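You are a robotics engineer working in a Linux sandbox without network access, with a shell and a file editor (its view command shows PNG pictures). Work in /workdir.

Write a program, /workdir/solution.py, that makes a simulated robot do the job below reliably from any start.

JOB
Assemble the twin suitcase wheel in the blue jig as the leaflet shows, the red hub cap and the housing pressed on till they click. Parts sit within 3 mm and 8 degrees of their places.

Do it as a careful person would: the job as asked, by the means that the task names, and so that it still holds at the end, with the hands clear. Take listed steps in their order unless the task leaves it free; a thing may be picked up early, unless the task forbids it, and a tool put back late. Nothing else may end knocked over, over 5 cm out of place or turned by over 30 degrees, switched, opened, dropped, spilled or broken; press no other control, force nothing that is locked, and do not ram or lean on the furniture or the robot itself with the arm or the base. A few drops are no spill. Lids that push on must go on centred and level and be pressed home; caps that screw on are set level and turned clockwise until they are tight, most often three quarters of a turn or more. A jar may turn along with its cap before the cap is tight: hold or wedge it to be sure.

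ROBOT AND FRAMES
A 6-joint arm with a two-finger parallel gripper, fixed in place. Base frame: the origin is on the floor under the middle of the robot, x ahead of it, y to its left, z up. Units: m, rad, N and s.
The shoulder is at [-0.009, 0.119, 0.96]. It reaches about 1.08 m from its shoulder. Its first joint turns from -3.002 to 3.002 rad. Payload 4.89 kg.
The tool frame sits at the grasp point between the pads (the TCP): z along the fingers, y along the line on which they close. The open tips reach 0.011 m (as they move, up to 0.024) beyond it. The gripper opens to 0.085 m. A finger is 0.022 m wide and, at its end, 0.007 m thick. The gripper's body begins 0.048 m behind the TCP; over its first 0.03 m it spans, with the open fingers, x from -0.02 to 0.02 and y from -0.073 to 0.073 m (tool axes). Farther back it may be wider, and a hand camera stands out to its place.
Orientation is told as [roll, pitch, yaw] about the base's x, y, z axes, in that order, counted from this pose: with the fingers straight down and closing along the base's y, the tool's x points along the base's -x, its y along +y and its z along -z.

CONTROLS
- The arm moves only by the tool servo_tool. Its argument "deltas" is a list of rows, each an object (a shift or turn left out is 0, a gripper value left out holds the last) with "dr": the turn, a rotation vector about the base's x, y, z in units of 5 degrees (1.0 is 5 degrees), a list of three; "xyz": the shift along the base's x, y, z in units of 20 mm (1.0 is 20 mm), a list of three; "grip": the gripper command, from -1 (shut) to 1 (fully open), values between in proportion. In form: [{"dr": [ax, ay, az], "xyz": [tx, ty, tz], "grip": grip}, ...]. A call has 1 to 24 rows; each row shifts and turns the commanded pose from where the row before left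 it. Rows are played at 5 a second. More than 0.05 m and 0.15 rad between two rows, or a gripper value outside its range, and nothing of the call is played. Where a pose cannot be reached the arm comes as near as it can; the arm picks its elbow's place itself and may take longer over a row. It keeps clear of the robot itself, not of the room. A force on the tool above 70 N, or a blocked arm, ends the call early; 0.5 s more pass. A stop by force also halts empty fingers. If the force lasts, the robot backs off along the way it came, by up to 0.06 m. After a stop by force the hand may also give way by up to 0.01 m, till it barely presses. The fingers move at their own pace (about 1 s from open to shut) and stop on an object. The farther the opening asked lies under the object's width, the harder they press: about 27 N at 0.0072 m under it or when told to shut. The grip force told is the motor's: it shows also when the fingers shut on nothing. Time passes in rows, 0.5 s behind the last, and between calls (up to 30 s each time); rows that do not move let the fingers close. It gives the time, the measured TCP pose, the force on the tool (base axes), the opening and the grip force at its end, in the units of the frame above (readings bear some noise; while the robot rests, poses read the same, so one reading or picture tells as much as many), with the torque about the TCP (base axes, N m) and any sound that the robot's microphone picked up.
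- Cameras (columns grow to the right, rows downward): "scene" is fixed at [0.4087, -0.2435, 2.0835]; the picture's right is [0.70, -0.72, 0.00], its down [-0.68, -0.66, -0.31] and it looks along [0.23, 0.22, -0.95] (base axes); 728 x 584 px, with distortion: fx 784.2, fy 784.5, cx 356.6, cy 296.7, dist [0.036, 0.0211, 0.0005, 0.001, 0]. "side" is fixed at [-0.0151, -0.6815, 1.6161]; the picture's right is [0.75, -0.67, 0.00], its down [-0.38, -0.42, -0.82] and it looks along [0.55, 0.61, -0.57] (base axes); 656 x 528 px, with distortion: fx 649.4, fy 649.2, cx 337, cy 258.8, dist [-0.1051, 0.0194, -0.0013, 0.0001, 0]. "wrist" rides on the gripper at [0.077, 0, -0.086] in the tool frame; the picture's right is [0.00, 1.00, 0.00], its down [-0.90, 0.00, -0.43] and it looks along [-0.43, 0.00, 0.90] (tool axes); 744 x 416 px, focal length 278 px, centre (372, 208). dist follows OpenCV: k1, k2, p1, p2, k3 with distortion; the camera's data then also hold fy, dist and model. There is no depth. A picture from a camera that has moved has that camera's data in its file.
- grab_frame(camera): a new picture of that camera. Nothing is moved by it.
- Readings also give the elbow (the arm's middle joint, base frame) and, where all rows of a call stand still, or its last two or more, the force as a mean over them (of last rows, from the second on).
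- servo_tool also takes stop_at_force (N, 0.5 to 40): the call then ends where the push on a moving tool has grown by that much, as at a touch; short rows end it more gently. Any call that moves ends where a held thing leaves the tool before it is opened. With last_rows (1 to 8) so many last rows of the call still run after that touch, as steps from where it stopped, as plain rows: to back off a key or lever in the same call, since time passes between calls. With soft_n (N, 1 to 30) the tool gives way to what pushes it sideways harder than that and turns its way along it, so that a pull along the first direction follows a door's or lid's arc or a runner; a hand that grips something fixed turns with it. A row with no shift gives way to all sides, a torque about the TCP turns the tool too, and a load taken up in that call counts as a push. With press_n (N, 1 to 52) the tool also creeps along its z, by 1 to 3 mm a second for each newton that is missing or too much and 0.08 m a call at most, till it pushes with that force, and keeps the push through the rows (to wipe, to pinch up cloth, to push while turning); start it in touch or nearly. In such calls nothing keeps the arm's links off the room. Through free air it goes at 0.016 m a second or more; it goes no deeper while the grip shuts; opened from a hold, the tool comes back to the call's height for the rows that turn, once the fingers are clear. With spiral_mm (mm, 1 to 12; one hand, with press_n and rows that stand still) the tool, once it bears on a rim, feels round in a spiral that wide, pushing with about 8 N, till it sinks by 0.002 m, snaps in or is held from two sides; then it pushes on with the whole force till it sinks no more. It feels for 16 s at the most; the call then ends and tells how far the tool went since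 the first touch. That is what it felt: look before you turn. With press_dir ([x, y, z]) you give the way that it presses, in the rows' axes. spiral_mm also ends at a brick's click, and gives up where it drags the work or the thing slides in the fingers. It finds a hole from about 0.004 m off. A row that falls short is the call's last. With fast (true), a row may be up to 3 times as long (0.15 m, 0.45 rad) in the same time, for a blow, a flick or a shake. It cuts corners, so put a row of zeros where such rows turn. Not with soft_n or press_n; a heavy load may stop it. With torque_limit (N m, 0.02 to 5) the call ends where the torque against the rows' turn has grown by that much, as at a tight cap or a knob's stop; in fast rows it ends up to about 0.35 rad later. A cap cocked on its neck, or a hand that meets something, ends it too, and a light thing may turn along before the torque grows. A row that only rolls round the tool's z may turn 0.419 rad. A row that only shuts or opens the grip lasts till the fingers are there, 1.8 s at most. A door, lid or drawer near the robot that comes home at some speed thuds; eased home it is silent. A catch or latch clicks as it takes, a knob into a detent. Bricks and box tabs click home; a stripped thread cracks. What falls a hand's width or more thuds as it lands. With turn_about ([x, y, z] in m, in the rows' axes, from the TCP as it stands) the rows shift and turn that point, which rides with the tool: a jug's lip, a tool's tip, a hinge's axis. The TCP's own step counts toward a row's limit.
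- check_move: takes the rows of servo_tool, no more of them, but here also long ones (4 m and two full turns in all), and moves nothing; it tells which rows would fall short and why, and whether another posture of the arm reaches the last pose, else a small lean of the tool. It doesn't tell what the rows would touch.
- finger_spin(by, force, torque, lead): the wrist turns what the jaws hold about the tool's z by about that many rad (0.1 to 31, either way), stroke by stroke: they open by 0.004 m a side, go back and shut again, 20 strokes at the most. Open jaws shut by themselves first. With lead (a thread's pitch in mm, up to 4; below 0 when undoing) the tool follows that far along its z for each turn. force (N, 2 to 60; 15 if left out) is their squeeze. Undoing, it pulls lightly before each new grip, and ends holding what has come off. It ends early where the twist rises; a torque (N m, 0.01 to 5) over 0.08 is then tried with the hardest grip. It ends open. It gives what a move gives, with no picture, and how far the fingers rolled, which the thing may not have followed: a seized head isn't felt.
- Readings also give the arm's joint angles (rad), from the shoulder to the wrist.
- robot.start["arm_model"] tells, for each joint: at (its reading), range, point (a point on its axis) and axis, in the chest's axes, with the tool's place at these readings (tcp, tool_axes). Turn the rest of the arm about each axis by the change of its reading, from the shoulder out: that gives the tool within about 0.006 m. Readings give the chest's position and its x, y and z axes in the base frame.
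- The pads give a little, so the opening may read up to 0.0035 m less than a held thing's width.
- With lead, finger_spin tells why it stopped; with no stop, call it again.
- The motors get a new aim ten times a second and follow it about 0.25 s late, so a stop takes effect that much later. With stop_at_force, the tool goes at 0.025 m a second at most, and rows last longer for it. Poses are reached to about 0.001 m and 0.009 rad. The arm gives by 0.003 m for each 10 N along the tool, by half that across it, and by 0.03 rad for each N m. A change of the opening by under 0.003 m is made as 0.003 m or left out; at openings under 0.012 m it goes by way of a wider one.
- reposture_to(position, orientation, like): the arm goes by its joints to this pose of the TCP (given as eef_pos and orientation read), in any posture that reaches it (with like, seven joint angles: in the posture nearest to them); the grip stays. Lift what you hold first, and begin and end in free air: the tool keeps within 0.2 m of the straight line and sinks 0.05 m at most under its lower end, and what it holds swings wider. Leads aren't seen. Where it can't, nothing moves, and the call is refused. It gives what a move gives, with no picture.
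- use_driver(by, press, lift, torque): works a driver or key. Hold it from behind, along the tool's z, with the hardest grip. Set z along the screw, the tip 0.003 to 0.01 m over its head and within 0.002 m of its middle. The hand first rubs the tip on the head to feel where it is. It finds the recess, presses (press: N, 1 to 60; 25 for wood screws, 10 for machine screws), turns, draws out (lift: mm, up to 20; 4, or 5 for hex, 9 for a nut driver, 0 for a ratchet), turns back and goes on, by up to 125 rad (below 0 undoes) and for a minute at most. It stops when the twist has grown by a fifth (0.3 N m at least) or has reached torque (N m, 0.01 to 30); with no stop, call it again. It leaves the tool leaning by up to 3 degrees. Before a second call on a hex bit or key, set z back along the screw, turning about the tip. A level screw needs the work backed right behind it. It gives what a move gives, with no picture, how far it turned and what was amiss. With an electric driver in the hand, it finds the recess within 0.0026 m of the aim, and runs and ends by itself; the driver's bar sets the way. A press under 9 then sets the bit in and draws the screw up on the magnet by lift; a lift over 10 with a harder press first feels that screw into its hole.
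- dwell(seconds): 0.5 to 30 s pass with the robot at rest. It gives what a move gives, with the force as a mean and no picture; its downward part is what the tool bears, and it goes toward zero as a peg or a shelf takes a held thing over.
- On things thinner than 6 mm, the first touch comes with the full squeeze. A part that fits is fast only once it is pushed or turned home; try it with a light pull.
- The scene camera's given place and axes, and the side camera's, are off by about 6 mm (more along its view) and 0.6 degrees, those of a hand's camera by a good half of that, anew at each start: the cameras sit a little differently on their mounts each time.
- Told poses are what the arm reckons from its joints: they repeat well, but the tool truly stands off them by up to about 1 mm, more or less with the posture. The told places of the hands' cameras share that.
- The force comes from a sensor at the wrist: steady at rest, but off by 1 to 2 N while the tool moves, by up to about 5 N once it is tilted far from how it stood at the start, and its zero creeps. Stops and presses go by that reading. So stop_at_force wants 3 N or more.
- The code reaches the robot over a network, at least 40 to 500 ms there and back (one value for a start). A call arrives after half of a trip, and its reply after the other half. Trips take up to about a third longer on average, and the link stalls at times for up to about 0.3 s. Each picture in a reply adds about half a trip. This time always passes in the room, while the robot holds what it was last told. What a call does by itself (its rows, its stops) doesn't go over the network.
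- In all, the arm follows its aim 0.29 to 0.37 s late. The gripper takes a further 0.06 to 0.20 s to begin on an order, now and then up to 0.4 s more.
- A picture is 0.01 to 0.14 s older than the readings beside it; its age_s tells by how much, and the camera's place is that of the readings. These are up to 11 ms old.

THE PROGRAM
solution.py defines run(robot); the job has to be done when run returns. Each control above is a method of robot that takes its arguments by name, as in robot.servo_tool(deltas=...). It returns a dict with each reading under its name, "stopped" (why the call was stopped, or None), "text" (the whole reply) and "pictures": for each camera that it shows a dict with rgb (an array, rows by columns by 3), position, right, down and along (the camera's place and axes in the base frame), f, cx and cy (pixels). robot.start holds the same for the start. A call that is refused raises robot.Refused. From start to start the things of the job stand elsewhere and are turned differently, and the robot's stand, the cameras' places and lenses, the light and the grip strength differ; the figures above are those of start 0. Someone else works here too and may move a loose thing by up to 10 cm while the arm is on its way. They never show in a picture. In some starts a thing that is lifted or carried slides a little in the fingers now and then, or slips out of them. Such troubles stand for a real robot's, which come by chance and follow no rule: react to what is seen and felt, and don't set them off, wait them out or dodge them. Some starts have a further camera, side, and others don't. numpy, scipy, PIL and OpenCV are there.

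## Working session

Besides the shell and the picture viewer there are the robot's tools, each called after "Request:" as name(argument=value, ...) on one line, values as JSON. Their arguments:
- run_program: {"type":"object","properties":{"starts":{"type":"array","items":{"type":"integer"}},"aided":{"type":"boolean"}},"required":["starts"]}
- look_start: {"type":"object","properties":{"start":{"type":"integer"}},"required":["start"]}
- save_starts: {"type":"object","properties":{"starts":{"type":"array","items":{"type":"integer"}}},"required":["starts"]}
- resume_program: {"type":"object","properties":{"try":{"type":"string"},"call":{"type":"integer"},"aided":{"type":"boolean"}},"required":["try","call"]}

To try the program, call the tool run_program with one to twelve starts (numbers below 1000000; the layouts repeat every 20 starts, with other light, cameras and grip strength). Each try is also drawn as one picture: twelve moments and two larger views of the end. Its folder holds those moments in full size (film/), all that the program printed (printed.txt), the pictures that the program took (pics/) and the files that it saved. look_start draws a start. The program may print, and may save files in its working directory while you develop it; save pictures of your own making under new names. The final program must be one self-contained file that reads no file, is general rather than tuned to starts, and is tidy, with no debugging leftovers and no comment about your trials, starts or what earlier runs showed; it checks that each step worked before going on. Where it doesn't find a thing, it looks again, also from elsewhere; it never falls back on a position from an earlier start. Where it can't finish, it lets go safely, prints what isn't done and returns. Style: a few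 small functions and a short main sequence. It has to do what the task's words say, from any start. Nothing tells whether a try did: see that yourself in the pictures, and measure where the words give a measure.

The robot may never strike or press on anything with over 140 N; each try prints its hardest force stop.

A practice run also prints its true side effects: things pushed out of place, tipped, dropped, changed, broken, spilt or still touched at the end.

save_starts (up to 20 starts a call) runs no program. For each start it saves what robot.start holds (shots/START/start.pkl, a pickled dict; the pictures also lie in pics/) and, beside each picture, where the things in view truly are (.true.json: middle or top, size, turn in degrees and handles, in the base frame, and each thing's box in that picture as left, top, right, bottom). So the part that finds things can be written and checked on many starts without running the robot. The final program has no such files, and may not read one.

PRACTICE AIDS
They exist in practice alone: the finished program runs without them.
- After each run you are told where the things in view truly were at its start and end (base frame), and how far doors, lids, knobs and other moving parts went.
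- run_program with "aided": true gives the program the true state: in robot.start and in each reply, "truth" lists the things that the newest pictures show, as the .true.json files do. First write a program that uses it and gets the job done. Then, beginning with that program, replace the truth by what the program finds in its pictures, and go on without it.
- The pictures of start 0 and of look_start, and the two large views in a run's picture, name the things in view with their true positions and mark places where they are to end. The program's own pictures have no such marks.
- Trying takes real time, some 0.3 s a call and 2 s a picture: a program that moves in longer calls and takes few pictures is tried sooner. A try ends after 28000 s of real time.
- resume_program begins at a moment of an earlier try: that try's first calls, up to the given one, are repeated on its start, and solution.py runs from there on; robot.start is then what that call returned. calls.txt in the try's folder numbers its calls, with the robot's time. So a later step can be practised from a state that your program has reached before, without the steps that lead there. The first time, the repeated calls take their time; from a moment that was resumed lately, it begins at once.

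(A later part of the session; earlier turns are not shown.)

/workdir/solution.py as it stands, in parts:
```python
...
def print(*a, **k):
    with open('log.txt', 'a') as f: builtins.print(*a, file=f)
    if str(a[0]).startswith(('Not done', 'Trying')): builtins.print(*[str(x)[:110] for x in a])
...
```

```bash
cd /workdir && cat dev/build.sh && sh dev/build.sh final && wc solution.py && python -c "import solution; print('ok')" && grep -n -E "open\(|imwrite|np\.save|pickle|import " solution.py
```

```text
cd /workdir; if [ "$1" = final ]; then cat dev/vision.py dev/robot.py > solution.py; else cat dev/vision.py dev/robot.py dev/debug.py "$@" > solution.py; fi; python -c "import solution"
 1126  6403 50640 solution.py
ok
6:from contextlib import suppress
7:from dataclasses import dataclass
8:from functools import cache
9:from itertools import chain, product
11:import cv2
12:import numpy as np
13:from numpy.lib.stride_tricks import sliding_window_view
14:from numpy.linalg import inv, norm
15:from scipy.spatial import ConvexHull, cKDTree
16:from scipy.spatial.transform import Rotation
```

```bash
cd /workdir && cat dev/vision.py
```

```text
"""Assemble the twin suitcase wheel in the blue jig, guided by the wrist camera.

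Lengths are in mm, angles in degrees, and poses are 4x4 matrices. Things are located by
matching edge models of them to the pictures, both on the table and in the fingers.
"""
from contextlib import suppress
from dataclasses import dataclass
from functools import cache
from itertools import chain, product

import cv2
import numpy as np
from numpy.lib.stride_tricks import sliding_window_view
from numpy.linalg import inv, norm
from scipy.spatial import ConvexHull, cKDTree
from scipy.spatial.transform import Rotation


# ---------------------------------------------------------------- poses

DOWN = np.diag([-1.0, 1.0, -1.0, 1.0])  # the tool's axes with the fingers straight down


def pose(xyz=(0, 0, 0), yaw=0, pitch=0, roll=0):
    T = np.eye(4)
    T[:3, :3] = Rotation.from_euler('ZXY', [yaw, roll, pitch], degrees=True).as_matrix()
    T[:3, 3] = xyz
    return T


def apply(T, points):
    return np.asarray(points) @ T[:3, :3].T + T[:3, 3]


def nudge(x):
    """The pose made of the shift x[:3] and the rotation vector x[3:]."""
    T = pose(x[:3])
    T[:3, :3] = Rotation.from_rotvec(x[3:], degrees=True).as_matrix()
    return T


def turn_of(T):
    return Rotation.from_matrix(T[:3, :3]).as_rotvec(degrees=True)


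def angles_of(tool):
    """Yaw, pitch and roll of a tool pose; the pitch is its lean about the line on which it closes."""
    R = tool @ DOWN
    return np.degrees([np.arctan2(-R[0, 1], R[1, 1]), np.arctan2(-R[2, 0], R[2, 2]),
                       np.arctan2(R[2, 1], np.hypot(R[0, 1], R[1, 1]))])


def lowest(T, points):
    return apply(T, points)[:, 2].min()


# ---------------------------------------------------------------- edge models

def ring(radius, height, axis=2, at=(0, 0)):
    a = np.arange(32) * np.pi / 16
    return np.insert(np.c_[np.cos(a), np.sin(a)] * radius + at, axis, height, axis=1)


def turned(profile, axis=2, at=(0, 0)):
    return np.vstack([ring(radius, height, axis, at) for radius, height in profile])


def prism(outline, ends, axis=2):
    return np.vstack([np.insert(np.array(outline, float), axis, end, axis=1) for end in ends])


def box(xs, ys, zs):
    return np.array([(x, y, z) for x in xs for y in ys for z in zs], float)


class Shape:
    """A union of convex solids, with circles (points, normal) marked on its faces."""

    def __init__(self, solids, circles=()):
        self.solids, self.corners, self.planes, edges = solids, np.vstack(solids), [], []
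        for points in solids:
            hull = ConvexHull(points)
            self.planes.append(np.unique(hull.equations.round(4), axis=0))
            for i, neighbours in enumerate(hull.neighbors):
                for j in neighbours[neighbours > i]:
                    n1, n2 = hull.equations[[i, j], :3]
                    if n1 @ n2 < 0.9999:
                        a, b = points[np.intersect1d(hull.simplices[i], hull.simplices[j])]
                        edges.append((a, b, n1, n2, n1 @ n2 < 0.93))
        for points, normal in circles:
            edges += [(a, b, normal, normal, True) for a, b in zip(points, np.roll(points, 1, 0))]
        rows = []
        for a, b, *faces in edges:
            count = np.ceil(norm(b - a) / 1.5)
            for t in np.arange(0.5, count) / count:
                rows.append((a + t * (b - a), (b - a) / norm(b - a), *faces))
        self.points, self.tangents, self.face1, self.face2, self.sharp = map(np.array, zip(*rows))

    def meets(self, points, margin):
        return any((points @ planes[:, :3].T + planes[:, 3]).max(1).min() < margin for planes in self.planes)

    def hides(self, points, eye):
        hidden = np.zeros(len(points), bool)
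        for planes in self.planes:
            slope = (eye - points) @ planes[:, :3].T + 1e-9
            t = -(points @ planes[:, :3].T + planes[:, 3] + 0.08) / slope
            hidden |= np.where(slope < 0, t, 0).max(1) < np.where(slope > 0, t, 1).min(1)
        return hidden

    def outline(self, eye):
        """Indices of the edge points that are silhouettes or creases as seen from eye."""
        front1, front2 = (((eye - self.points) * n).sum(1) > 0 for n in (self.face1, self.face2))
        return np.flatnonzero((front1 != front2) | (self.sharp & front1))


def reach(width):
    """How far the fingertips stand beyond the TCP at this opening."""
    return np.sqrt(57.5 ** 2 - (width / 2 - 5.5) ** 2) - 33


def finger_shape(width):
    """The fingers as they block the camera's view."""
    tip, inner = reach(width), width / 2
    pad = box((-12, 12), (inner - 0.5, inner + 8), (tip - 40, tip + 0.5))
    links = np.vstack([box((-9, 9), (inner + 6, inner + 14), [tip - 6]),
                       box((-20, 20), (inner + 2, inner + 32), [tip - 40]),
                       box((-20, 20), (0, 75), [-70])])
    return Shape([solid * (1, side, 1) for solid in (pad, links) for side in (-1, 1)])


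@cache
def hand_points(width):
    """Points on the fingers, the palm, the camera and the wrist, in the tool's frame."""
    tip, inner = reach(width), width / 2
    finger = np.vstack([box((-11, -4, 4, 11), (inner, inner + 7), (tip, tip - 8, tip - 18)),
                        box((-20, 20), [inner + 30], (tip - 40, -55))])
    return np.vstack([finger, finger * (1, -1, 1), box((-20, 0, 20), (-10, 10), [-48]),
                      box((60, 80, 100), (-30, 0, 30), (-70, -100)),
                      turned([(42, -80), (42, -115), (45, -150), (55, -240)])[::4]])


# ---------------------------------------------------------------- the jig and the parts

FULL, HALF, ROUND = range(-180, 180, 10), range(-90, 90, 10), range(1)


@dataclass
class Rest:
    """A way for a thing to lie."""
    tilt: np.ndarray
    yaws: range                 # the turns about the vertical that look different
    colour: str
    spots: np.ndarray           # points of the thing that show that colour
    raised: float = 0           # the height of what it lies on
    slack: float = 0            # how far askew it may be let go to come to lie so
    regrips: int = 0            # how often it has to be laid down anew from there


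@dataclass
class Grip:
    """A way to take a thing. The pads close along the y axis of its frame."""
    frame: np.ndarray
    width: float
    depth: float = 4            # how far the fingertips pass the frame's origin
    aside: float = 0


@dataclass
class Thing:
    name: str
    shape: Shape
    rests: list                 # the first is how it is laid out for the job
    grips: list = ()            # the first is the one for putting it on
    axis: int = None            # the axis about which it is round
    flip: np.ndarray = None     # a half turn that leaves it looking the same
    decoy: 'Thing' = None       # a larger thing that is easily taken for it
    least: float = 0.56         # the least quality of a fit that shows it
    play: float = 8             # how far it may slide in the fingers and still be put on

    def turns(self, step):
        """Turns that leave it looking the same."""
        spins = [np.eye(4)] if self.axis is None else [nudge(a * np.eye(6)[3 + self.axis]) for a in range(0, 360, step)]
        return spins + [self.flip @ spin for spin in spins if self.flip is not None]


JIG = Thing('jig', Shape(
    [box((-39.6, 39.6), (-57.5, 61.6), (0.9, 9.2)),
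     turned([(18.75, 9.2), (18.75, 20.9)]),
     turned([(4.76, 9.2), (4.76, 54.1)], at=(0, 30.7))]
    + [turned([(4.3, 9.2), (4.3, 12.2)], at=(x, y)) for x in (-30.4, 30.4) for y in (-47.8, 51.9)]
    + [prism([(11, 9.2), (11 + s * 18.8, 9.2), (11 + s * 18.8, 33.3), (11 + s * 15, 33.3), (11, 18.4)],
             (-36.3, -28.5), axis=1) for s in (-1, 1)],
    [(ring(11.5, 20.9), (0, 0, 1))]),
    [Rest(pose(), range(-180, 180, 5), 'blue', box((-33, -15, 15, 33), (-38, -15, 15, 42), [9]), 0.9)])

WHEEL = Thing(
    'wheel', Shape([turned([(20, -6), (24.5, -5), (24.5, 5), (20, 6)])],
                   [(ring(r, s * h), (0, 0, s)) for r, h in ((20, 6.05), (9.5, 6.5), (4.25, 6.5)) for s in (-1, 1)]),
    [Rest(pose(), ROUND, 'light', ring(14, 3), 0.5, slack=35),
     Rest(pose(roll=30), FULL, 'light', ring(14, 3)),
     Rest(pose(roll=60), FULL, 'light', ring(14, 3)),
     Rest(pose(roll=90), HALF, 'dark', box(range(-12, 13, 4), [21], (-2, 2)))],
    [Grip(pose(yaw=-90), 49.5, 4.5)], axis=2)

PIN_SPOTS = np.vstack([box((-5, 0, 5), [-8], [3]), box([0], [-3], range(10, 50, 4))])
PIN = Thing(
    'axle pin', Shape([turned([(11, 0), (11, 6)]), turned([(3.75, 6), (3.75, 49), (2.5, 52)])]),
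    [Rest(pose(), ROUND, 'light', ring(7.5, 6), slack=15),
     Rest(pose(roll=-99.2), FULL, 'light', PIN_SPOTS, slack=20, regrips=1),
     Rest(pose(roll=-65), FULL, 'light', PIN_SPOTS),
     Rest(pose(roll=-130), FULL, 'light', PIN_SPOTS)],
    [Grip(pose((0, 0, z), -90), width, 8) for z, width in ((36, 8), (24, 8), (3, 22))],
    axis=2, decoy=WHEEL, least=0.42, play=15)

CAP = Thing(
    'hub cap', Shape([turned([(10.75, 0), (10.75, 8.3), (10.5, 9.1), (10, 9.8), (9.2, 10.4), (8, 10.8)])],
                     [(ring(4.2, 0), (0, 0, -1))]),
    [Rest(pose(), ROUND, 'red', ring(7, 5), slack=30),
     Rest(pose(roll=90), FULL, 'red', ring(7, 5), slack=8, regrips=1),
     Rest(pose(roll=180), ROUND, 'red', ring(7, 5), slack=30, regrips=2)],
    [Grip(pose((0, 0, 5), -90), 21.5, 3)], axis=2)

FORK_SPOTS = np.vstack([ring(8, 0), ring(9, 0, at=(8, -20)), ring(12, -33, 1, (11, 0))])
FORK = Thing(
    'fork', Shape([turned([(11, -5.5), (11, 5.5)]),
                   prism([(-9.9, -2), (9.9, -2), (25.2, -29.5), (-3.2, -29.5)], (-5.4, 5.4)),
                   turned([(16, -29.4), (16, -37)], 1, (11, 0)),
                   turned([(5, -37), (5, -60.3), (3.3, -64)], 1, (11, 0))],
                  [(ring(4.2, s * 5.5), (0, 0, s)) for s in (-1, 1)]),
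    [Rest(pose(), FULL, 'dark', FORK_SPOTS, 12),
     Rest(pose(pitch=-20, roll=-5), FULL, 'dark', FORK_SPOTS, slack=40),
     Rest(pose(pitch=-90, roll=10), FULL, 'dark', FORK_SPOTS, slack=8, regrips=1),
     Rest(pose(pitch=-160, roll=-5), FULL, 'dark', FORK_SPOTS, slack=40, regrips=2)]
    + [Rest(pose(pitch=pitch, roll=roll), FULL, 'dark', FORK_SPOTS)
       for pitch, roll in ((-55, 5), (-125, 5), (35, -20), (90, -25), (145, -20), (55, 5), (125, 5),
                           *product(range(-180, 180, 45), (-45, 30)))],
    [Grip(pose((11, -33.2, 0), -90, roll=roll), 32, 4, -2.8) for roll in range(0, 360, 30)]
    + [Grip(pose((11, -33.2, z), yaw), 7.6) for z in (-12, 12) for yaw in (0, 180)])

BEARING = Thing(
    'thrust bearing', Shape([turned([(r, a), (r, b)], 1)
                             for r, a, b in ((16.5, -5, -2.35), (16.2, -2.35, 2.35), (16.5, 2.35, 5))],
                            [(ring(6.25, s * 5, 1), (0, s, 0)) for s in (-1, 1)]),
    [Rest(pose(), HALF, 'glint', box(range(-9, 10, 3), (-3, 3), [15]), 6),
     Rest(pose(), HALF, 'light', box(range(-9, 10, 3), (-3.7, 3.7), [15]), slack=4),
     Rest(pose(roll=-90), ROUND, 'light', ring(11, -5, 1), slack=30, regrips=1),
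     Rest(pose(roll=-45), FULL, 'light', ring(11, -5, 1))],
    [Grip(pose(yaw=-90), 33, 5, -5)], axis=1, flip=pose(yaw=180))

HOUSING_SPOTS = box((-17, 0, 17), (-4, -15, -27), (-16, 16))
HOUSING = Thing(
    'housing', Shape([prism([(-19.1, 0), (19.1, 0), (22.8, -27), (-22.8, -27)], (-19.4, 19.4)),
                      box((-29, 29), (-31, -27), (-20, 20))],
                     [(ring(5.5, 0, 1), (0, 1, 0))]),
    [Rest(pose(), FULL, 'dark', HOUSING_SPOTS, slack=20),
     Rest(pose(roll=-90), HALF, 'dark', HOUSING_SPOTS, slack=20, regrips=1),
     Rest(pose(roll=90), HALF, 'dark', HOUSING_SPOTS, slack=20, regrips=1),
     Rest(pose(pitch=90, roll=-20), FULL, 'dark', HOUSING_SPOTS, slack=10, regrips=1)],
    [Grip(pose((0, -14, 0), -90), 45, 8), Grip(pose((0, -29, 0), -90), 58, 8),
     Grip(pose((0, -14, 0), roll=90), 39)]
    + [Grip(pose((0, -15.5, 0), yaw), 31) for yaw in (0, 180)],
    flip=pose(pitch=180))


# ---------------------------------------------------------------- pictures

def tints(rgb):
    """Brightness, redness and blueness, as logarithms."""
    r, g, b = np.log(cv2.GaussianBlur(rgb.astype(np.float32), (0, 0), 0.8) + 6).transpose(2, 0, 1)
    return np.dstack([g, r - g, b - g])


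def table_tint(rgb):
    tint = tints(rgb)
    return np.median(tint[(tint[..., 1] > 0.04) & (tint[..., 2] < -0.1)], axis=0)


def colour_masks(rgb, table):
    bright, red, blue = (tints(rgb) - table).transpose(2, 0, 1)
    around = tints(cv2.medianBlur(rgb, 51)) - table
    on_board = (around[..., 0] < -0.2) & (abs(around[..., 1]) < 0.1) & (around[..., 2] > 0.07)
    grey = (abs(red + 0.19) < 0.08) & (abs(blue - 0.3) < 0.13)
    masks = {'light': grey & (bright > -0.45), 'dark': grey & (bright < -0.3),
             'glint': on_board & (bright > around[..., 0] + 0.25),
             'red': red > 0.45, 'blue': (blue > 0.5) & (red < -0.25),
             'wood': (abs(red) < 0.09) & (abs(blue - 0.07) < 0.2),
             'table': (abs(red) < 0.06) & (abs(blue) < 0.1) & (bright > -0.3)}
    return {name: mask.astype(np.float32) for name, mask in masks.items()}


def edge_maps(image):
    """How clearly an edge runs across each of eight directions, from 0 to 1."""
    gx, gy = (cv2.Sobel(image, cv2.CV_32F, *d) / 8 for d in ((1, 0), (0, 1)))
    across = np.array([norm(gx * np.cos(a) + gy * np.sin(a), axis=2) for a in np.arange(8) * np.pi / 8])
    clear = np.maximum(across - np.roll(across, 4, axis=0), 0)
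    return np.array([cv2.dilate(c / (c + 0.15), np.ones((2, 2))) for c in clear.astype(np.float32)])


class View:
    """A wrist picture, with the fingers and other known things as (shape, pose) blockers."""

    def __init__(self, picture, tool, width, table, mount, blockers=()):
        self.rgb, self.tool = picture['rgb'], tool
        self.focal, self.centre = picture['f'], np.array([picture['cx'], picture['cy']])
        self.camera = pose(np.array(picture['position']) * 1000)
        self.camera[:3, :3] = np.c_[picture['right'], picture['down'], picture['along']]
        self.camera = self.camera @ mount
        self.blockers = [(finger_shape(width), tool), *blockers]
        self.image = cv2.GaussianBlur(np.sqrt(self.rgb.astype(np.float32) + 4), (0, 0), 0.7)
        self.masks = colour_masks(self.rgb, table)

    def project(self, points):
        q = apply(inv(self.camera), points)
        return self.centre + self.focal * q[:, :2] / np.maximum(q[:, 2:], 1)

    def index(self, pixels):
        return np.clip(pixels, 0, 2 * self.centre - 1).round().astype(int)

    def shows(self, colour, points):
        """At which of these points the picture has that colour."""
        pixels = self.project(points)
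        u, v = self.index(pixels).T
        return (self.masks[colour][v, u] > 0) & (abs(pixels - self.centre) < self.centre).all(1)

    def on_level(self, pixel, z):
        ray = self.camera[:3, :3] @ np.append((pixel - self.centre) / self.focal, 1)
        return self.camera[:3, 3] + ray * (z - self.camera[2, 3]) / ray[2]

    def covered(self, things):
        """The pixels taken up by some (shape, pose) pairs."""
        mask = np.zeros(self.rgb.shape[:2], np.float32)
        for shape, T in things:
            for solid in shape.solids:
                cv2.fillConvexPoly(mask, cv2.convexHull(self.project(apply(T, solid)).astype(np.int32)), 1)
        return cv2.dilate(mask, np.ones((5, 5)))

    def edges(self, shape, T, rough=False):
        """The edge points of a shape that this view shows, their pixels and their normals."""
        eye = self.camera[:3, 3]
        i = shape.outline(apply(inv(T), eye))
        i, blockers = (i[::len(i) // 120 + 1], self.blockers[:1]) if rough else (i, self.blockers)
        for other, place in [(shape, T), *blockers]:
            i = i[~other.hides(apply(inv(place) @ T, shape.points[i]), apply(inv(place), eye))]
        pixels = self.project(apply(T, shape.points[i]))
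        along = self.project(apply(T, shape.points[i] + 0.1 * shape.tangents[i])) - pixels
        normals = along[:, ::-1] * (1, -1) / norm(along, axis=1, keepdims=True)
        inside = (abs(pixels - self.centre) < self.centre - 4).all(1)
        return shape.points[i][inside], pixels[inside], normals[inside]

    def match(self, shape, T, span):
        """Pair the shape's edge points with picture edges up to span pixels away."""
        points, pixels, normals = self.edges(shape, T)
        if not len(points):
            return points, pixels, normals, np.zeros(0)
        steps, profile = np.arange(-span - 1, span + 1.01, 0.25), 0
        for side in (-1, 0, 1):
            q = (pixels + side * normals[:, ::-1] * (1, -1))[:, None] + steps[:, None] * normals[:, None]
            profile += cv2.remap(self.image, q.astype(np.float32), None, cv2.INTER_CUBIC,
                                 borderMode=cv2.BORDER_REPLICATE) / 3
        slope, steps = norm(profile[:, 4:] - profile[:, :-4], axis=2), steps[3:-3]
        peaks = slope[:, 1:-1] * (slope[:, 1:-1] >= np.maximum(slope[:, :-2], slope[:, 2:]))
        best = (np.sqrt(peaks) * np.exp(-0.5 * (steps / span) ** 2)).argmax(1)
        weights = np.clip(peaks[np.arange(len(best)), best] / 0.6 - 0.2, 0, 1)
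        return points, pixels + steps[best, None] * normals, normals, weights


@dataclass
class Fit:
    pose: np.ndarray
    mount: np.ndarray           # the correction of the cameras, if one was asked for
    quality: float              # the share of the shape's edges that the pictures bear out
    evidence: float             # grows with that share and with their number


def fit(views, shape, guess, frame, freedom, spans=(5, 3, 2, 1.5), mount_freedom=()):
    """Refine a pose by the shifts and turns of frame, each held back by its freedom."""
    stiffness = 1 / (np.r_[freedom, mount_freedom] + 1e-4) ** 2
    cameras, x = [view.camera for view in views], np.zeros(len(stiffness))

    def state(x):
        mount = nudge(x[6:]) if len(x) > 6 else np.eye(4)
        for view, camera in zip(views, cameras):
            view.camera = camera @ mount
        return frame @ nudge(x[:6]) @ inv(frame) @ guess, mount

    def errors(x):
        T = state(x)[0]
        return np.concatenate([((view.project(apply(T, points)) - pixels) * normals).sum(1)
                               for view, (points, pixels, normals, _) in zip(views, matches)])

    for span in spans:
        T = state(x)[0]
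        matches = [view.match(shape, T, span) for view in views]
        weights, error = np.concatenate([match[3] for match in matches]), errors(x)
        slopes = np.array([(errors(x + 1e-4 * e) - error) / 1e-4 for e in np.eye(len(x))])
        for _ in range(4):
            weighted = slopes * weights / (1 + (3 * error / span) ** 2)
            x -= np.linalg.solve(weighted @ slopes.T + np.diag(stiffness), weighted @ error + stiffness * x)
            error = errors(x)
    quality = (weights * (abs(error) < 0.8)).sum() / max(len(error), 30)
    return Fit(*state(x), quality, quality ** 4 * len(error))


def colour_peaks(view, paint, ground, level, radius):
    """Places on a level where a colour gathers in a patch, with bare ground round it."""
    size = radius * view.focal / (view.camera[2, 3] - level)
    crowded = (cv2.blur(ground, (int(2.5 * size),) * 2) < 0.25).astype(np.uint8)
    bulky = cv2.dilate(crowded, np.ones((int(1.8 * size),) * 2))
    gathered = cv2.GaussianBlur(paint * (1 - bulky), (0, 0), size / 3)
    for _ in range(12):
        _, height, _, pixel = cv2.minMaxLoc(gathered)
        if height < 0.05:
            break
        cv2.circle(gathered, pixel, int(0.8 * size), 0, -1)
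        yield view.on_level(pixel, level)


def lying(shape, rest):
    """The pose of a thing at rest, in a frame on the table under its spots."""
    x, y, _ = apply(rest.tilt, rest.spots).mean(0)
    return pose((-x, -y, rest.raised - lowest(rest.tilt, shape.corners))) @ rest.tilt


def surroundings(shape, T):
    """Points on the table just outside a thing."""
    grid = box(range(-80, 81, 5), range(-80, 81, 5), [0])
    gap = cKDTree(apply(T, shape.points)[:, :2]).query(grid[:, :2])[0]
    return grid[(gap > 5) & (gap < 10)]


@dataclass
class Sighting:
    score: float
    rest: Rest
    pose: np.ndarray

    @property
    def place(self):
        return apply(self.pose, self.rest.spots).mean(0)


def best_first(found):
    return sorted(found, key=lambda sighting: -sighting.score)


def sightings(view, thing, rests, table_z, near=None):
    """Likely poses of a thing in a view, judged by its edges, colour and surroundings."""
    shape, decoy, known = thing.shape, thing.decoy, list(view.blockers)
    if decoy:
        known += [(decoy.shape, seen.pose) for seen in sightings(view, decoy, decoy.rests[:1], table_z)
                  if seen.score > 0.7]
    free = 1 - view.covered(pair for pair in known if pair[0] is not JIG.shape)
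    ground = np.maximum(view.masks['wood'], 0.7 * view.covered(known))
    edges, pad, found = edge_maps(view.image), 60, []
    for rest in rests:
        paint, at_rest = view.masks[rest.colour] * free, lying(shape, rest)
        maps = np.pad(np.concatenate([edges, [paint, ground]]), ((0, 0), (pad, pad), (pad, pad)))
        level = table_z + apply(at_rest, rest.spots)[:, 2].mean()
        around = surroundings(shape, at_rest)
        radius = norm(around, axis=1).max()
        for peak in colour_peaks(view, paint, ground, level, radius):
            if near is not None and norm(peak[:2] - near[:2]) > 50:
                continue
            half = min(int(max(8, 0.45 * radius) * view.focal / norm(peak - view.camera[:3, 3])), pad)
            windows = sliding_window_view(maps, (2 * half + 1,) * 2, axis=(1, 2))

            def mean_of(layer, pixels):
                u, v = (view.index(pixels) + pad - half).T
                return windows[layer, v, u].mean(0)

            tries = []
            for yaw in rest.yaws:
                foot = pose((*peak[:2], table_z), yaw)
                T = foot @ at_rest
                colour = mean_of(8, view.project(apply(T, rest.spots)))
                if colour.max() < 0.4:
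                    continue
                _, pixels, normals = view.edges(shape, T, rough=True)
                if len(pixels) < 25:
                    continue
                halo = apply(foot, around)
                halo = halo[~shape.hides(apply(inv(T), halo), apply(inv(T), view.camera[:3, 3]))]
                bare = np.minimum(1, mean_of(9, view.project(halo)) / 0.85)
                layers = np.round(np.arctan2(normals[:, 1], normals[:, 0]) * 8 / np.pi).astype(int) % 8
                score = mean_of(layers, pixels) * np.sqrt(colour) * bare
                shift = np.array(np.unravel_index(score.argmax(), score.shape))[::-1] - half
                moved = view.on_level(view.project([peak])[0] + shift, level) - peak
                tries.append(Sighting(score.max(), rest, pose(moved) @ T))
            found += best_first(tries)[:1]
    return best_first(found)


def fits_near(views, thing, table_z, near):
    """Fits of a thing to close views, both lying at rest and in any pose at any height."""
    for view in views:
        for seen in sightings(view, thing, thing.rests, table_z, near)[:4]:
            freedom = (10, 10, 0.5, 0, 0, 0 if seen.rest.yaws == ROUND else 10)
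            yield seen.rest, 1.25, fit(views, thing.shape, seen.pose, pose(seen.place), freedom, (8, 5, 3, 2, 1.5))
            for raised in (0, 12, 30):
                frame = seen.pose.copy()
                frame[:3, 3] = view.on_level(view.project([seen.place])[0], seen.place[2] + raised)
                freedom = [10, 10, 10] + [15 * (axis != thing.axis) for axis in range(3)]
                yield seen.rest, 1, fit(views, thing.shape, pose(frame[:3, 3] - seen.place) @ seen.pose, frame,
                                        freedom, (10, 8, 6, 5, 4, 3, 3, 2, 2, 1.5))


def hole_shade(views, T):
    """How light the cap's hole looks beside its rim. Its outline alone doesn't tell which end is open."""
    shades = []
    for view in views:
        eye = apply(inv(T), view.camera[:3, 3])
        if eye[2] < -0.15 * norm(eye):
            hole, rim = (view.index(view.project(apply(T, ring(radius, 0)))).T for radius in (1.5, 7.5))
            shades.append(view.image[hole[1], hole[0], 0].mean() / np.median(view.image[rim[1], rim[0], 0]))
    return min(shades, default=0.96)
```

```bash
cd /workdir && cat dev/robot.py | head -330
```

```text
# ---------------------------------------------------------------- the arm

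class Trouble(Exception):
    """Something that keeps a step from being done."""


class Missing(Trouble):
    """A thing that is nowhere to be seen."""


class TooFar(Trouble):
    """A pose that the arm does not reach."""


def rows_between(start, goal, count):
    """Servo rows that change a tool's place and its angles evenly."""
    shift, turn = (goal - start)[:3, 3], angles_of(goal) - angles_of(start)
    way = [pose(start[:3, 3] + shift * t, *(angles_of(start) + turn * t)) @ DOWN for t in np.linspace(0, 1, count + 1)]
    return [{'xyz': ((b - a)[:3, 3] / 20).tolist(), 'dr': (turn_of(b @ inv(a)) / 5).tolist()}
            for a, b in zip(way, way[1:])]


def upright(tool):
    """The tool's pose with most of its lean taken out."""
    yaw, pitch, roll = angles_of(tool)
    return pose(tool[:3, 3], yaw, np.clip(pitch, -26, 26), roll) @ DOWN


def forearm_height(tool):
    """How high the forearm ends; it dips as the hand leans away from the arm's base."""
    x, y, z = apply(tool, (0, 0, -242)) - (60, 0, 0)
    heading = np.arctan2(y, x) - np.arcsin(133 / np.hypot(x, y))
    outward = tool[:2, 2] @ (np.cos(heading), np.sin(heading))
    return z - 100 * outward / np.hypot(outward, tool[2, 2])


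class Arm:
    """The robot, with the pose it was last sent to and whether it has heard a snap."""

    def __init__(self, robot):
        self.robot, self.reading, self.snapped = robot, robot.start, False
        self.aim = self.tool

    @property
    def tool(self):
        T = pose(np.array(self.reading['eef_pos']) * 1000)
        T[:3, :3] = Rotation.from_euler('xyz', self.reading['orientation']).as_matrix()
        return T @ DOWN

    @property
    def width(self):
        return self.reading['gripper_width'] * 1000

    def ask(self, control, **arguments):
        try:
            reply = getattr(self.robot, control)(**arguments)
        except self.robot.Refused as refusal:
            raise Trouble(f'a call was refused: {refusal}')
        heard = [line for line in reply['text'].splitlines() if line.startswith('heard')]
        self.snapped |= any('snap' in line or 'click' in line for line in heard)
        return reply

    def servo(self, rows, **options):
        self.reading = self.ask('servo_tool', deltas=rows, **options)
        if 'out of reach' in self.reading['text']:
            self.aim = self.tool
            raise TooFar('a pose is out of reach')
        return self.reading['stopped']

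    def reaches(self, *goals):
        rows = [row for a, b in zip((self.aim, *goals), goals) for row in rows_between(a, b, 3)]
        return 'fall short' not in self.ask('check_move', deltas=rows)['text']

    def move(self, goal, step=30, touch=None):
        """Go straight to a pose, or only till the tool meets the force touch. Returns whether it met that."""
        shift, turn = norm((goal - self.aim)[:3, 3]), abs(angles_of(goal) - angles_of(self.aim)).sum()
        rows = rows_between(self.aim, goal, int(max(shift / step, turn / 8)) + 1)
        for first in range(0, len(rows), 24):
            if stopped := self.servo(rows[first:first + 24], **({'stop_at_force': touch} if touch else {})):
                self.aim = self.tool
                if touch and 'force' in stopped:
                    return True
                raise Trouble(stopped)
        self.aim = goal.copy()
        if not touch:
            # The rows are relative, so in free air the reckoned aim is drawn toward the readings.
            self.aim[:3, 3] += 0.6 * (self.tool - goal)[:3, 3]
            self.aim[:3, :3] = nudge(np.r_[0, 0, 0, 0.3 * turn_of(self.tool @ inv(goal))])[:3, :3] @ goal[:3, :3]
        return False

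    def settle(self, goal):
        for _ in range(4):
            self.move(goal)
            if norm((self.tool - goal)[:3, 3]) < 0.6:
                break

    def rise(self, z):
        if z > self.aim[2, 3] + 1:
            self.move(pose((0, 0, z - self.aim[2, 3])) @ self.aim, 15)

    def travel(self, goal, z):
        """Go up to height z, across with the hand nearly upright, and down to the goal."""
        self.rise(z)
        above = pose((0, 0, max(0, z - goal[2, 3]))) @ goal
        for leg, step in ((upright(self.aim), 30), (upright(above), 30), (above, 30), (goal, 15)):
            if norm((leg - self.aim)[:3, 3]) > 2 or norm(turn_of(leg @ inv(self.aim))) > 2:
                self.move(leg, step)

    def grip(self, width):
        self.servo([{'grip': float(np.clip(width / 42.5 - 1, -1, 1))}])

    def press(self, way, forces, most):
        """Push harder and harder till a snap is heard or the tool has gone that far, then back off."""
        start = self.tool
        for force in forces:
            self.servo([{}] * 8, press_n=force, press_dir=way.tolist())
            if self.snapped or (self.tool - start)[:3, 3] @ way > most:
                break
        self.aim = self.tool
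        self.move(pose(-(8 + 0.3 * force) * way) @ self.aim, 4)
        self.aim = self.tool

    def picture(self):
        self.reading = self.ask('dwell', seconds=0.5)
        return self.ask('grab_frame', camera='wrist')['pictures']['wrist']


# ---------------------------------------------------------------- finding things

class Bench:
    """What is known of the table: the jig, the steps done, the latest overviews, and what is held."""

    def __init__(self, arm):
        self.arm, self.table, self.mount = arm, None, np.eye(4)
        self.jig, self.fixed, self.overviews = pose((720, 60, 740)), [], {}
        self.load, self.misses = None, []

    @property
    def z(self):
        return self.jig[2, 3]

    def look(self):
        picture = self.arm.picture()
        if self.table is None:
            self.table = table_tint(picture['rgb'])
        return View(picture, self.arm.tool, self.arm.width, self.table, self.mount, self.fixed)

    def look_from(self, tool):
        """Take a picture from a pose, with the fingers opened out of the way."""
        self.arm.rise(self.z + 105)
        if self.arm.width < 80:
            self.arm.grip(85)
        with suppress(TooFar):
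            self.arm.travel(tool, max(tool[2, 3], self.z + 105))
        return self.look()

    def look_at(self, point, yaw, pitch, distance):
        tool = pose(yaw=yaw, pitch=pitch) @ DOWN
        sight = np.array((77, 0, -87)) + distance * np.array((-0.43, 0, 0.903))
        return self.look_from(pose(point - apply(tool, sight)) @ tool)

    def look_down(self, point, yaw=0, height=105):
        return self.look_from(pose((*point[:2], self.z + height), yaw) @ DOWN)

    def overview(self, offset):
        if offset not in self.overviews:
            self.overviews[offset] = self.look_down(self.jig[:2, 3] + offset, height=290)
        return self.overviews[offset]

    def within_reach(self, point):
        return 300 < norm(point[:2]) < 980 and (point[:2] - self.jig[:2, 3] < (230, 420)).all()

    def meets(self, points, margin):
        return any(shape.meets(apply(inv(T), points), margin) for shape, T in self.fixed)

    def unclear(self, points, grounds, views=()):
        """The share of the points that aren't seen to be in free air, with bare ground behind them."""
        views = (*views, *self.overviews.values())
        return 1 - np.any([view.shows(ground, points) for view in views for ground in grounds], axis=0).mean()


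BOARD = 13  # the height of the dark board, and of a wheel that lies flat
NEAR_VIEWS = [(-130, 120), (70, 120), (70, -170), (-130, -170)]
FAR_VIEWS = [(-250, -30), (-130, -380), (30, -380), (0, -30), (0, 300), (-130, 330)]


def candidates(bench, thing):
    """Places where a thing may be, best first; when they run out, it looks again and farther afield."""
    for offsets, rests, least, most in ((NEAR_VIEWS, thing.rests[:1], 0.6, 2), (NEAR_VIEWS, thing.rests, 0.4, 4),
                                        (FAR_VIEWS, thing.rests, 0.3, 6)):
        tried = []
        for seen in best_first([seen for offset in offsets
                                for seen in sightings(bench.overview(offset), thing, rests, bench.z)]):
            new = all(norm(seen.place - other) > 30 for other in tried)
            if seen.score > least and len(tried) < most and new and bench.within_reach(seen.place):
                tried.append(seen.place)
                yield seen.place
        if least == 0.6:
            bench.overviews.clear()


def find_jig(bench):
    """Locate the jig, and use it to measure how the wrist camera sits on its mount."""
    for place in candidates(bench, JIG):
        views = [bench.look_at(place + (0, 0, 11), 0, 0, 220)]
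        found = sightings(views[0], JIG, JIG.rests, bench.z, place)
        if not found or found[0].score < 0.55:
            continue
        views += [bench.look_at(found[0].place + (0, 0, 11), yaw, pitch, 170)
                  for yaw, pitch in ((90, 0), (60, -25), (0, -25), (-60, -25), (-90, 0))]
        jig = fit(views, JIG.shape, found[0].pose, found[0].pose, (10, 10, 10, 0.05, 0.05, 5),
                  (12, 10, 8, 5, 3, 2, 1.5, 1.5), (4, 4, 4, 0.4, 0.4, 0.4))
        if jig.quality > 0.45:
            bench.jig, bench.mount = jig.pose, jig.mount
            bench.fixed.append((JIG.shape, jig.pose))
            for view in bench.overviews.values():
                view.camera = view.camera @ jig.mount
                view.blockers += bench.fixed
            return
    raise Missing('the jig was not found')


def measure(bench, views, thing, near):
    """The pose of a loose thing that close views bear out best, or None if it isn't there."""
    best, most = None, 0
    for rest, trust, found in fits_near(views, thing, bench.z, near):
        colour = np.mean([view.shows(rest.colour, apply(found.pose, rest.spots)) for view in views])
        evidence = trust * found.evidence * np.sqrt(colour)
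        sunk = bench.z - lowest(found.pose, thing.shape.corners)
        cores = apply(found.pose, [solid.mean(0) for solid in thing.shape.solids])
        clear = found.quality > max(thing.least, 0.82 / (1 + colour))
        if evidence > most and clear and sunk < 4 and not bench.meets(cores, -2):
            best, most = pose((0, 0, max(0, sunk))) @ found.pose, evidence
    if thing is CAP and most and abs(best[2, 2]) < 0.7:
        return min(best, best @ pose((0, 0, 10.8), roll=180), key=lambda T: hole_shade(views, T))
    return best


def locate(bench, thing, hints):
    """Find a loose part and measure it from close by. Returns its pose and those views."""
    for place in chain(hints, candidates(bench, thing)):
        views = [bench.look_down(place - (40, 0, 0), yaw) for yaw in (80, 0, -80)]
        if (T := measure(bench, views, thing, place)) is not None:
            return T, views
    raise Missing(f'the {thing.name} was not found')


# ---------------------------------------------------------------- choosing a grasp

@dataclass
class Grasp:
    thing: Thing
    width: float
    tool: np.ndarray            # where the tool takes the part
    held: np.ndarray            # the part's pose in the tool's frame
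    final: bool                 # whether it can be put on in this grasp
    cost: float = 0


def way_down(grasp, gap=1):
    """The best way to lay a held part down: its cost, and the tool's pose over a spot of the table."""
    thing, best = grasp.thing, (np.inf, None)
    hand = np.vstack([hand_points(grasp.width), hand_points(grasp.width + 14)])
    for rest, turn in product(thing.rests, thing.turns(180)):
        wanted = angles_of(rest.tilt @ turn @ inv(grasp.held))[1:]
        pitch, roll = np.clip(wanted, (-22, -15), (70, 15))
        askew = norm(wanted - (pitch, roll))
        cost = 1 + 1.5 * rest.regrips + askew / 60 + abs(pitch) / 300
        if askew < rest.slack and cost < best[0]:
            tool = pose(pitch=pitch, roll=roll) @ DOWN
            part = apply(tool @ grasp.held, thing.shape.corners)
            if lowest(tool, hand) > part[:, 2].min() + gap:
                best = cost, pose((*-part[:, :2].mean(0), -part[:, 2].min())) @ tool
    return best


def final_grasps(thing, T):
    grip = thing.grips[0]
    hold = grip.frame @ DOWN @ pose((grip.aside, 0, grip.depth - reach(grip.width)))
    return [Grasp(thing, grip.width, T @ turn @ hold, inv(hold), True) for turn in thing.turns(15)]


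def other_grasps(thing, T):
    """Grasps that only serve to lay a part down better."""
    for turn, grip in product(thing.turns(30), thing.grips):
        frame = T @ turn @ grip.frame @ DOWN
        yaw, _, roll = angles_of(frame)
        for pitch, aside, depth in product((-20, -10, 0, 15), (0, -3, 3, -6, 6, 8), range(5, -1, -1)):
            if abs(roll) < 26:
                tool = pose(frame[:3, 3], yaw, pitch, roll) @ DOWN @ pose((aside, 0, depth - reach(grip.width)))
                yield Grasp(thing, grip.width, tool, inv(tool) @ T @ turn, False,
                            abs(aside) / 40 + (5 - depth) ** 2 / 50)


def grasp_cost(bench, grasp, views):
    """How far from the seat a grasp leaves the part, and how awkward and cramped it is."""
    shape, (yaw, pitch, roll) = grasp.thing.shape, angles_of(grasp.tool)
    floor = lowest(grasp.tool @ grasp.held, shape.corners)
    hand = apply(grasp.tool, hand_points(grasp.width + 14))
    if (abs(yaw) > 140 or not -24 < pitch < 30 or abs(roll) > 26
            or lowest(grasp.tool, hand_points(grasp.width)) < floor + 0.8
            or shape.meets(apply(inv(grasp.held), hand_points(grasp.width + 4)), 0.5)):
        return np.inf
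    cost = grasp.cost + abs(yaw) / 400 + abs(roll) / 50
    cost += np.clip(yaw / 150, 0, 0.4) if grasp.final else way_down(grasp)[0]
    if cost == np.inf or bench.meets(hand, 1):
        return np.inf
    missed = sum(abs(apply(inv(miss), hand) - hand_points(grasp.width + 14)).max() < 70 for miss in bench.misses)
    cramped = bench.unclear(hand, ('wood', 'blue'), views)
    if (low := hand[:, 2] < bench.z + BOARD).any():
        cramped += bench.unclear(hand[low], ('table', 'blue'), views) / 2
    return cost + 4 * cramped + 0.7 * missed


def plan_grasp(bench, thing, T, views):
    def cheapest(grasps):
        return min(((grasp_cost(bench, grasp, views), grasp) for grasp in grasps), key=lambda pair: pair[0])

    cost, grasp = cheapest(final_grasps(thing, T))
    if cost > 1:
        cost, grasp = cheapest([grasp, *other_grasps(thing, T)])
    if cost == np.inf:
        raise Trouble(f'the {thing.name} lies where the fingers cannot take it')
    return grasp


# ---------------------------------------------------------------- handling a part
```

```bash
cd /workdir && cat dev/robot.py | tail -n +331
```

```text
def holding(bench):
    return bench.load is not None and abs(bench.arm.width - bench.load.width) < 3


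def pick(bench, grasp):
    arm, part = bench.arm, grasp.tool @ grasp.held
    before = grasp.tool @ pose((0, 0, -55))
    missed_here = any(norm((miss - grasp.tool)[:3, 3]) < 20 for miss in bench.misses)
    bench.misses.append(grasp.tool)
    arm.travel(pose((0, 0, 30)) @ before, bench.z + 105)
    arm.grip(grasp.width + 14)
    arm.settle(before)
    bench.load = grasp
    if missed_here or fit([bench.look()], grasp.thing.shape, part, part, (1, 1, 1, 0, 0, 0), (3, 2, 1.5)).quality > 0.3:
        arm.move(grasp.tool, 5, touch=6)
    if norm((arm.tool - grasp.tool)[:3, 3]) < 3:
        arm.grip(0)
    if not holding(bench):
        raise Trouble(f'the {grasp.thing.name} has moved or was missed')
    bench.misses.pop()
    for view in bench.overviews.values():
        view.blockers.append((grasp.thing.shape, part))
    centred = grasp.held[1, 3]
    grasp.held = inv(arm.tool) @ part
    grasp.held[1, 3] = centred


def lift(bench):
    """Raise the held part clear of everything. Returns the tool's height."""
    z = bench.z + 95 + apply(bench.load.held, bench.load.thing.shape.corners)[:, 2].max()
    bench.arm.move(pose((0, 0, 15)) @ bench.arm.aim, 5)
    bench.arm.rise(z)
    return z


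def fit_slid(view, shape, guess, pads, sideways):
    """The best fit of a part that has slid down and swung between the pads, and perhaps shifted across them."""
    guesses = (pads @ pose((0, 0, down), pitch=swing) @ inv(pads) @ guess
               for down in range(0, 25, 4) for swing in (0, -15, 15))
    return max((fit([view], shape, T, pads, (sideways, 0.7, 3, 0.1, 5, 1), (8, 5, 3, 2, 1.5)) for T in guesses),
               key=lambda found: found.quality)


def in_hand(bench):
    """Look how the part sits in the fingers. Returns its pose in the tool's frame."""
    load, view = bench.load, bench.look()
    if not holding(bench):
        raise Trouble(f'the {load.thing.name} slipped out')
    shape, guess, pads = load.thing.shape, view.tool @ load.held, view.tool @ pose((0, 0, reach(load.width) - 4))
    firm = fit([view], shape, guess, pads, (0.2, 0.7, 0.15, 0.1, 0.1, 1), (4, 3, 2, 1.5))
    slid, shifted = (fit_slid(view, shape, guess, pads, sideways) for sideways in (0.2, 3))
    if shifted.quality > max(firm.quality, slid.quality) + 0.12:
        slid = shifted
    sunk = (inv(pads) @ slid.pose @ inv(guess) @ pads)[2, 3]
    has_slid = slid.quality > max(0.45, firm.quality + (0 if abs(sunk) > 1.5 else 0.25))
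    load.held = inv(view.tool) @ (slid if has_slid else firm).pose
    if has_slid and sunk > load.thing.play:
        raise Trouble(f'the {load.thing.name} has slid too far in the fingers')
    return load.held


def release(bench):
    bench.arm.grip(bench.load.width + 14)
    bench.load = None


PATCH = turned([(radius, 0) for radius in (15, 35, 55)])


def hard_to_take(thing, T):
    """Whether a part is the right way up, but turned too far for the wrist."""
    angles = [abs(angles_of(grasp.tool)) for grasp in final_grasps(thing, T)]
    return min((yaw for yaw, *lean in angles if max(lean) < 60), default=0) > 120


def spot_cost(bench, spot, down):
    """How cramped a spot is for the part and the hand, and how near the table's front edge."""
    tool = spot @ down
    hand = apply(pose((0, 0, -12)) @ tool, hand_points(bench.load.width + 24))
    hand = np.maximum(hand[hand[:, 2] < bench.z + 80], (-np.inf, -np.inf, bench.z))
    cramped = 3 * bench.unclear(hand, ['table']) + bench.unclear(apply(spot, PATCH), ['table']) + bench.meets(hand, 15)
    toward_edge = (max(0, bench.jig[0, 3] - spot[0, 3] - 90) / 140) ** 2 + max(0, -tool[0, 2]) / 4
    return cramped + toward_edge + norm((tool - bench.arm.tool)[:3]) / 5000


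def bare_spots(bench, down):
    """Places in reach to lay the held part down in the tool pose down, the best first and well apart."""
    yaws = [yaw for yaw in (-115, -90, -65, -40, 0, 40, 90)
            if not hard_to_take(bench.load.thing, pose(yaw=yaw) @ down @ bench.load.held)]
    places = apply(bench.jig, box(range(-190, 36, 25), range(-225, 226, 25), [0]))
    spots = [pose(place, yaw) for place, yaw in product(places, yaws) if yaw < 60 or place[1] > 150]
    spots = sorted((spot for spot in spots if forearm_height(spot @ down) > bench.z + 150),
                   key=lambda spot: spot_cost(bench, spot, down))
    while spots:
        spot = spots.pop(0)
        drawn_back = spot @ down @ pose((0, 0, -40))
        above = pose((0, 0, 100)) @ drawn_back
        if bench.arm.reaches(upright(above), above, drawn_back):
            yield spot
            spots = [other for other in spots if norm((other - spot)[:3, 3]) > 60]


def lowered(bench, tool, z, leeway):
    """Carry the held part over at height z and feel for the table. Returns whether it got within leeway of it."""
    try:
        bench.arm.travel(pose((0, 0, z - tool[2, 3])) @ tool, z)
        if bench.arm.move(pose((0, 0, leeway)) @ tool, 10, touch=5):
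            return False
        bench.arm.move(pose((0, 0, -2)) @ tool, 2, touch=4)
        return True
    except Trouble:
        if not holding(bench):
            raise
        return False


def lay_down(bench):
    """Put the held part down on a bare stretch of the table. Returns where."""
    arm, down = bench.arm, way_down(bench.load, gap=-1)[1]
    if down is None:
        down = pose((0, 0, -lowest(DOWN @ bench.load.held, bench.load.thing.shape.corners))) @ DOWN
    z = lift(bench)
    for leeway, spot in zip((10, 25, 25, 25, 40, 40), bare_spots(bench, down)):
        if lowered(bench, spot @ down, z, leeway):
            release(bench)
            arm.move(arm.aim @ pose((0, 0, -25)), 8)
            return spot[:3, 3]
    raise Trouble(f'there is no room to lay the {bench.load.thing.name} down')


def fetch(bench, thing):
    """Take a part as it has to be held, laying it down anew as often as that needs."""
    hints = []
    for _ in range(5):
        pick(bench, plan_grasp(bench, thing, *locate(bench, thing, hints)))
        if bench.load.final:
            return
        hints = [lay_down(bench)]
    raise Trouble(f'the {thing.name} could not be turned the right way up')


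def let_go(bench):
    """Empty the hand without dropping anything, and take it clear."""
    if holding(bench):
        lay_down(bench)
    elif bench.load:
        release(bench)
    bench.arm.rise(bench.z + 150)


# ---------------------------------------------------------------- the assembly

@dataclass
class Step:
    thing: Thing
    place: tuple                # the part's seat in the jig
    direction: tuple            # the way in which it goes on
    depth: float                # how far it goes on
    shorts: tuple = (0, 5)      # how far short of its seat it may sit till it is pressed home
    clicks: bool = False

    def seat(self, jig):
        return jig @ pose(self.place), jig[:3, :3] @ self.direction


DOWNWARD, ALONG_STEM = (0, 0, -1), (0, 1, 0)
STEPS = [Step(PIN, (0, 0, 16), DOWNWARD, 5, (0, 2)),
         Step(WHEEL, (0, 0, 28.5), DOWNWARD, 46),
         Step(FORK, (0, 0, 41), DOWNWARD, 33),
         Step(WHEEL, (0, 0, 53.5), DOWNWARD, 21),
         Step(CAP, (0, 0, 61.5), DOWNWARD, 7, (0, 2.8), clicks=True),
         Step(BEARING, (11, -42, 41), ALONG_STEM, 27, (0, 5, 10, 15)),
         Step(HOUSING, (11, -47, 41), ALONG_STEM, 17, clicks=True)]


def put_on(bench, step):
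    """Carry the held part to its seat and slide it on; where it meets a rim, try a little aside."""
    arm, (seat, way) = bench.arm, step.seat(bench.jig)
    entry = pose(-(step.depth + 6) * way) @ seat
    arm.travel(pose((0, 0, 25) - 15 * way) @ entry @ inv(bench.load.held), lift(bench))
    arm.move(entry @ inv(in_hand(bench)), 8)
    for a, b in ((0, 0), (0, 0), (1.5, 0), (-1.5, 0), (0, 1.5), (0, -1.5)):
        aside, held = pose((a, 0, 0) + b * np.cross(way, (1, 0, 0))), in_hand(bench)
        arm.settle(aside @ entry @ inv(held))
        arm.move(aside @ pose(3 * way) @ seat @ inv(held), 2, touch=6)
        if (seat - arm.tool @ held)[:3, 3] @ way < min(0.55 * step.depth, 6):
            return release(bench)
        arm.move(entry @ inv(held), 4)
    raise Trouble(f'the {step.thing.name} would not go on')


def press_home(bench, step):
    """Push on the part's back with the shut fingers till it clicks."""
    arm, (seat, way) = bench.arm, step.seat(bench.jig)
    if step.thing is CAP:
        touch = seat @ pose((0, 0, 11), yaw=-90) @ DOWN @ pose((0, 0, -reach(0)))
    else:
        touch = seat @ pose((0, -31.5, -2), yaw=-90, pitch=10) @ DOWN @ pose((-11, 0, -reach(0)))
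    before = pose(-10 * way) @ touch
    arm.rise(bench.z + 110)
    arm.grip(0)
    arm.travel(before, bench.z + 110)
    arm.settle(before)
    arm.move(pose(4 * way) @ touch, 2, touch=4)
    arm.press(way, (15, 27, 38, 50), 12)
    if not arm.snapped:
        raise Trouble(f'the {step.thing.name} did not click')


def is_on(bench, step):
    """Whether the part is seen on its seat, from one side or another."""
    (seat, way), thing = step.seat(bench.jig), step.thing
    rest = next(rest for rest in thing.rests if rest.slack)
    freedom = 1 + 3 * abs(np.r_[step.direction, 0, 0, 0])
    for yaw in (0, -70, 70):
        view = bench.look_at(apply(bench.jig, (0, -20, 40)), yaw, -15, 180)
        view.blockers = [(shape, T) for shape, T in view.blockers if not np.allclose(T, seat)]
        for short in step.shorts:
            found = fit([view], thing.shape, pose(-short * way) @ seat, seat, freedom)
            if (found.quality > 0.52 and view.shows(rest.colour, apply(found.pose, rest.spots)).mean() > 0.3
                    and (found.pose - seat)[:3, 3] @ way < 3):
                return True
    return False


def check(bench, step):
    if not is_on(bench, step):
        raise Trouble(f'the {step.thing.name} is not on its seat')


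def do_step(bench, step, again):
    if not (again and is_on(bench, step)):
        bench.arm.snapped = False
        fetch(bench, step.thing)
        put_on(bench, step)
        check(bench, step)
    if step.clicks and not bench.arm.snapped:
        press_home(bench, step)
        check(bench, step)
    bench.fixed.append((step.thing.shape, step.seat(bench.jig)[0]))


def steps_done(bench):
    return max(0, len(bench.fixed) - 1)


def take_stock(bench):
    """After a mishap, empty the hand and see which parts still sit in the jig."""
    let_go(bench)
    bench.overviews.clear()
    while steps_done(bench) and not is_on(bench, STEPS[steps_done(bench) - 1]):
        bench.fixed.pop()


def assemble(bench):
    """Do the steps in their order, going on from what still sits after a mishap."""
    again, patience = False, 30
    while steps_done(bench) < len(STEPS):
        try:
            if again:
                take_stock(bench)
            do_step(bench, STEPS[steps_done(bench)], again)
            again = False
        except Trouble as trouble:
            again, patience = True, patience - (15 if isinstance(trouble, Missing) else 1)
            if patience <= 0:
                raise
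            print('Trying again:', trouble)


def run(robot):
    bench = Bench(Arm(robot))
    try:
        find_jig(bench)
        assemble(bench)
        print('Done: all parts are on, and the hub cap and the housing clicked.')
    except Trouble as trouble:
        print(f'Not done: {trouble}. Still to put on:',
              ', '.join(step.thing.name for step in STEPS[steps_done(bench):]))
    with suppress(Trouble):
        let_go(bench)
```

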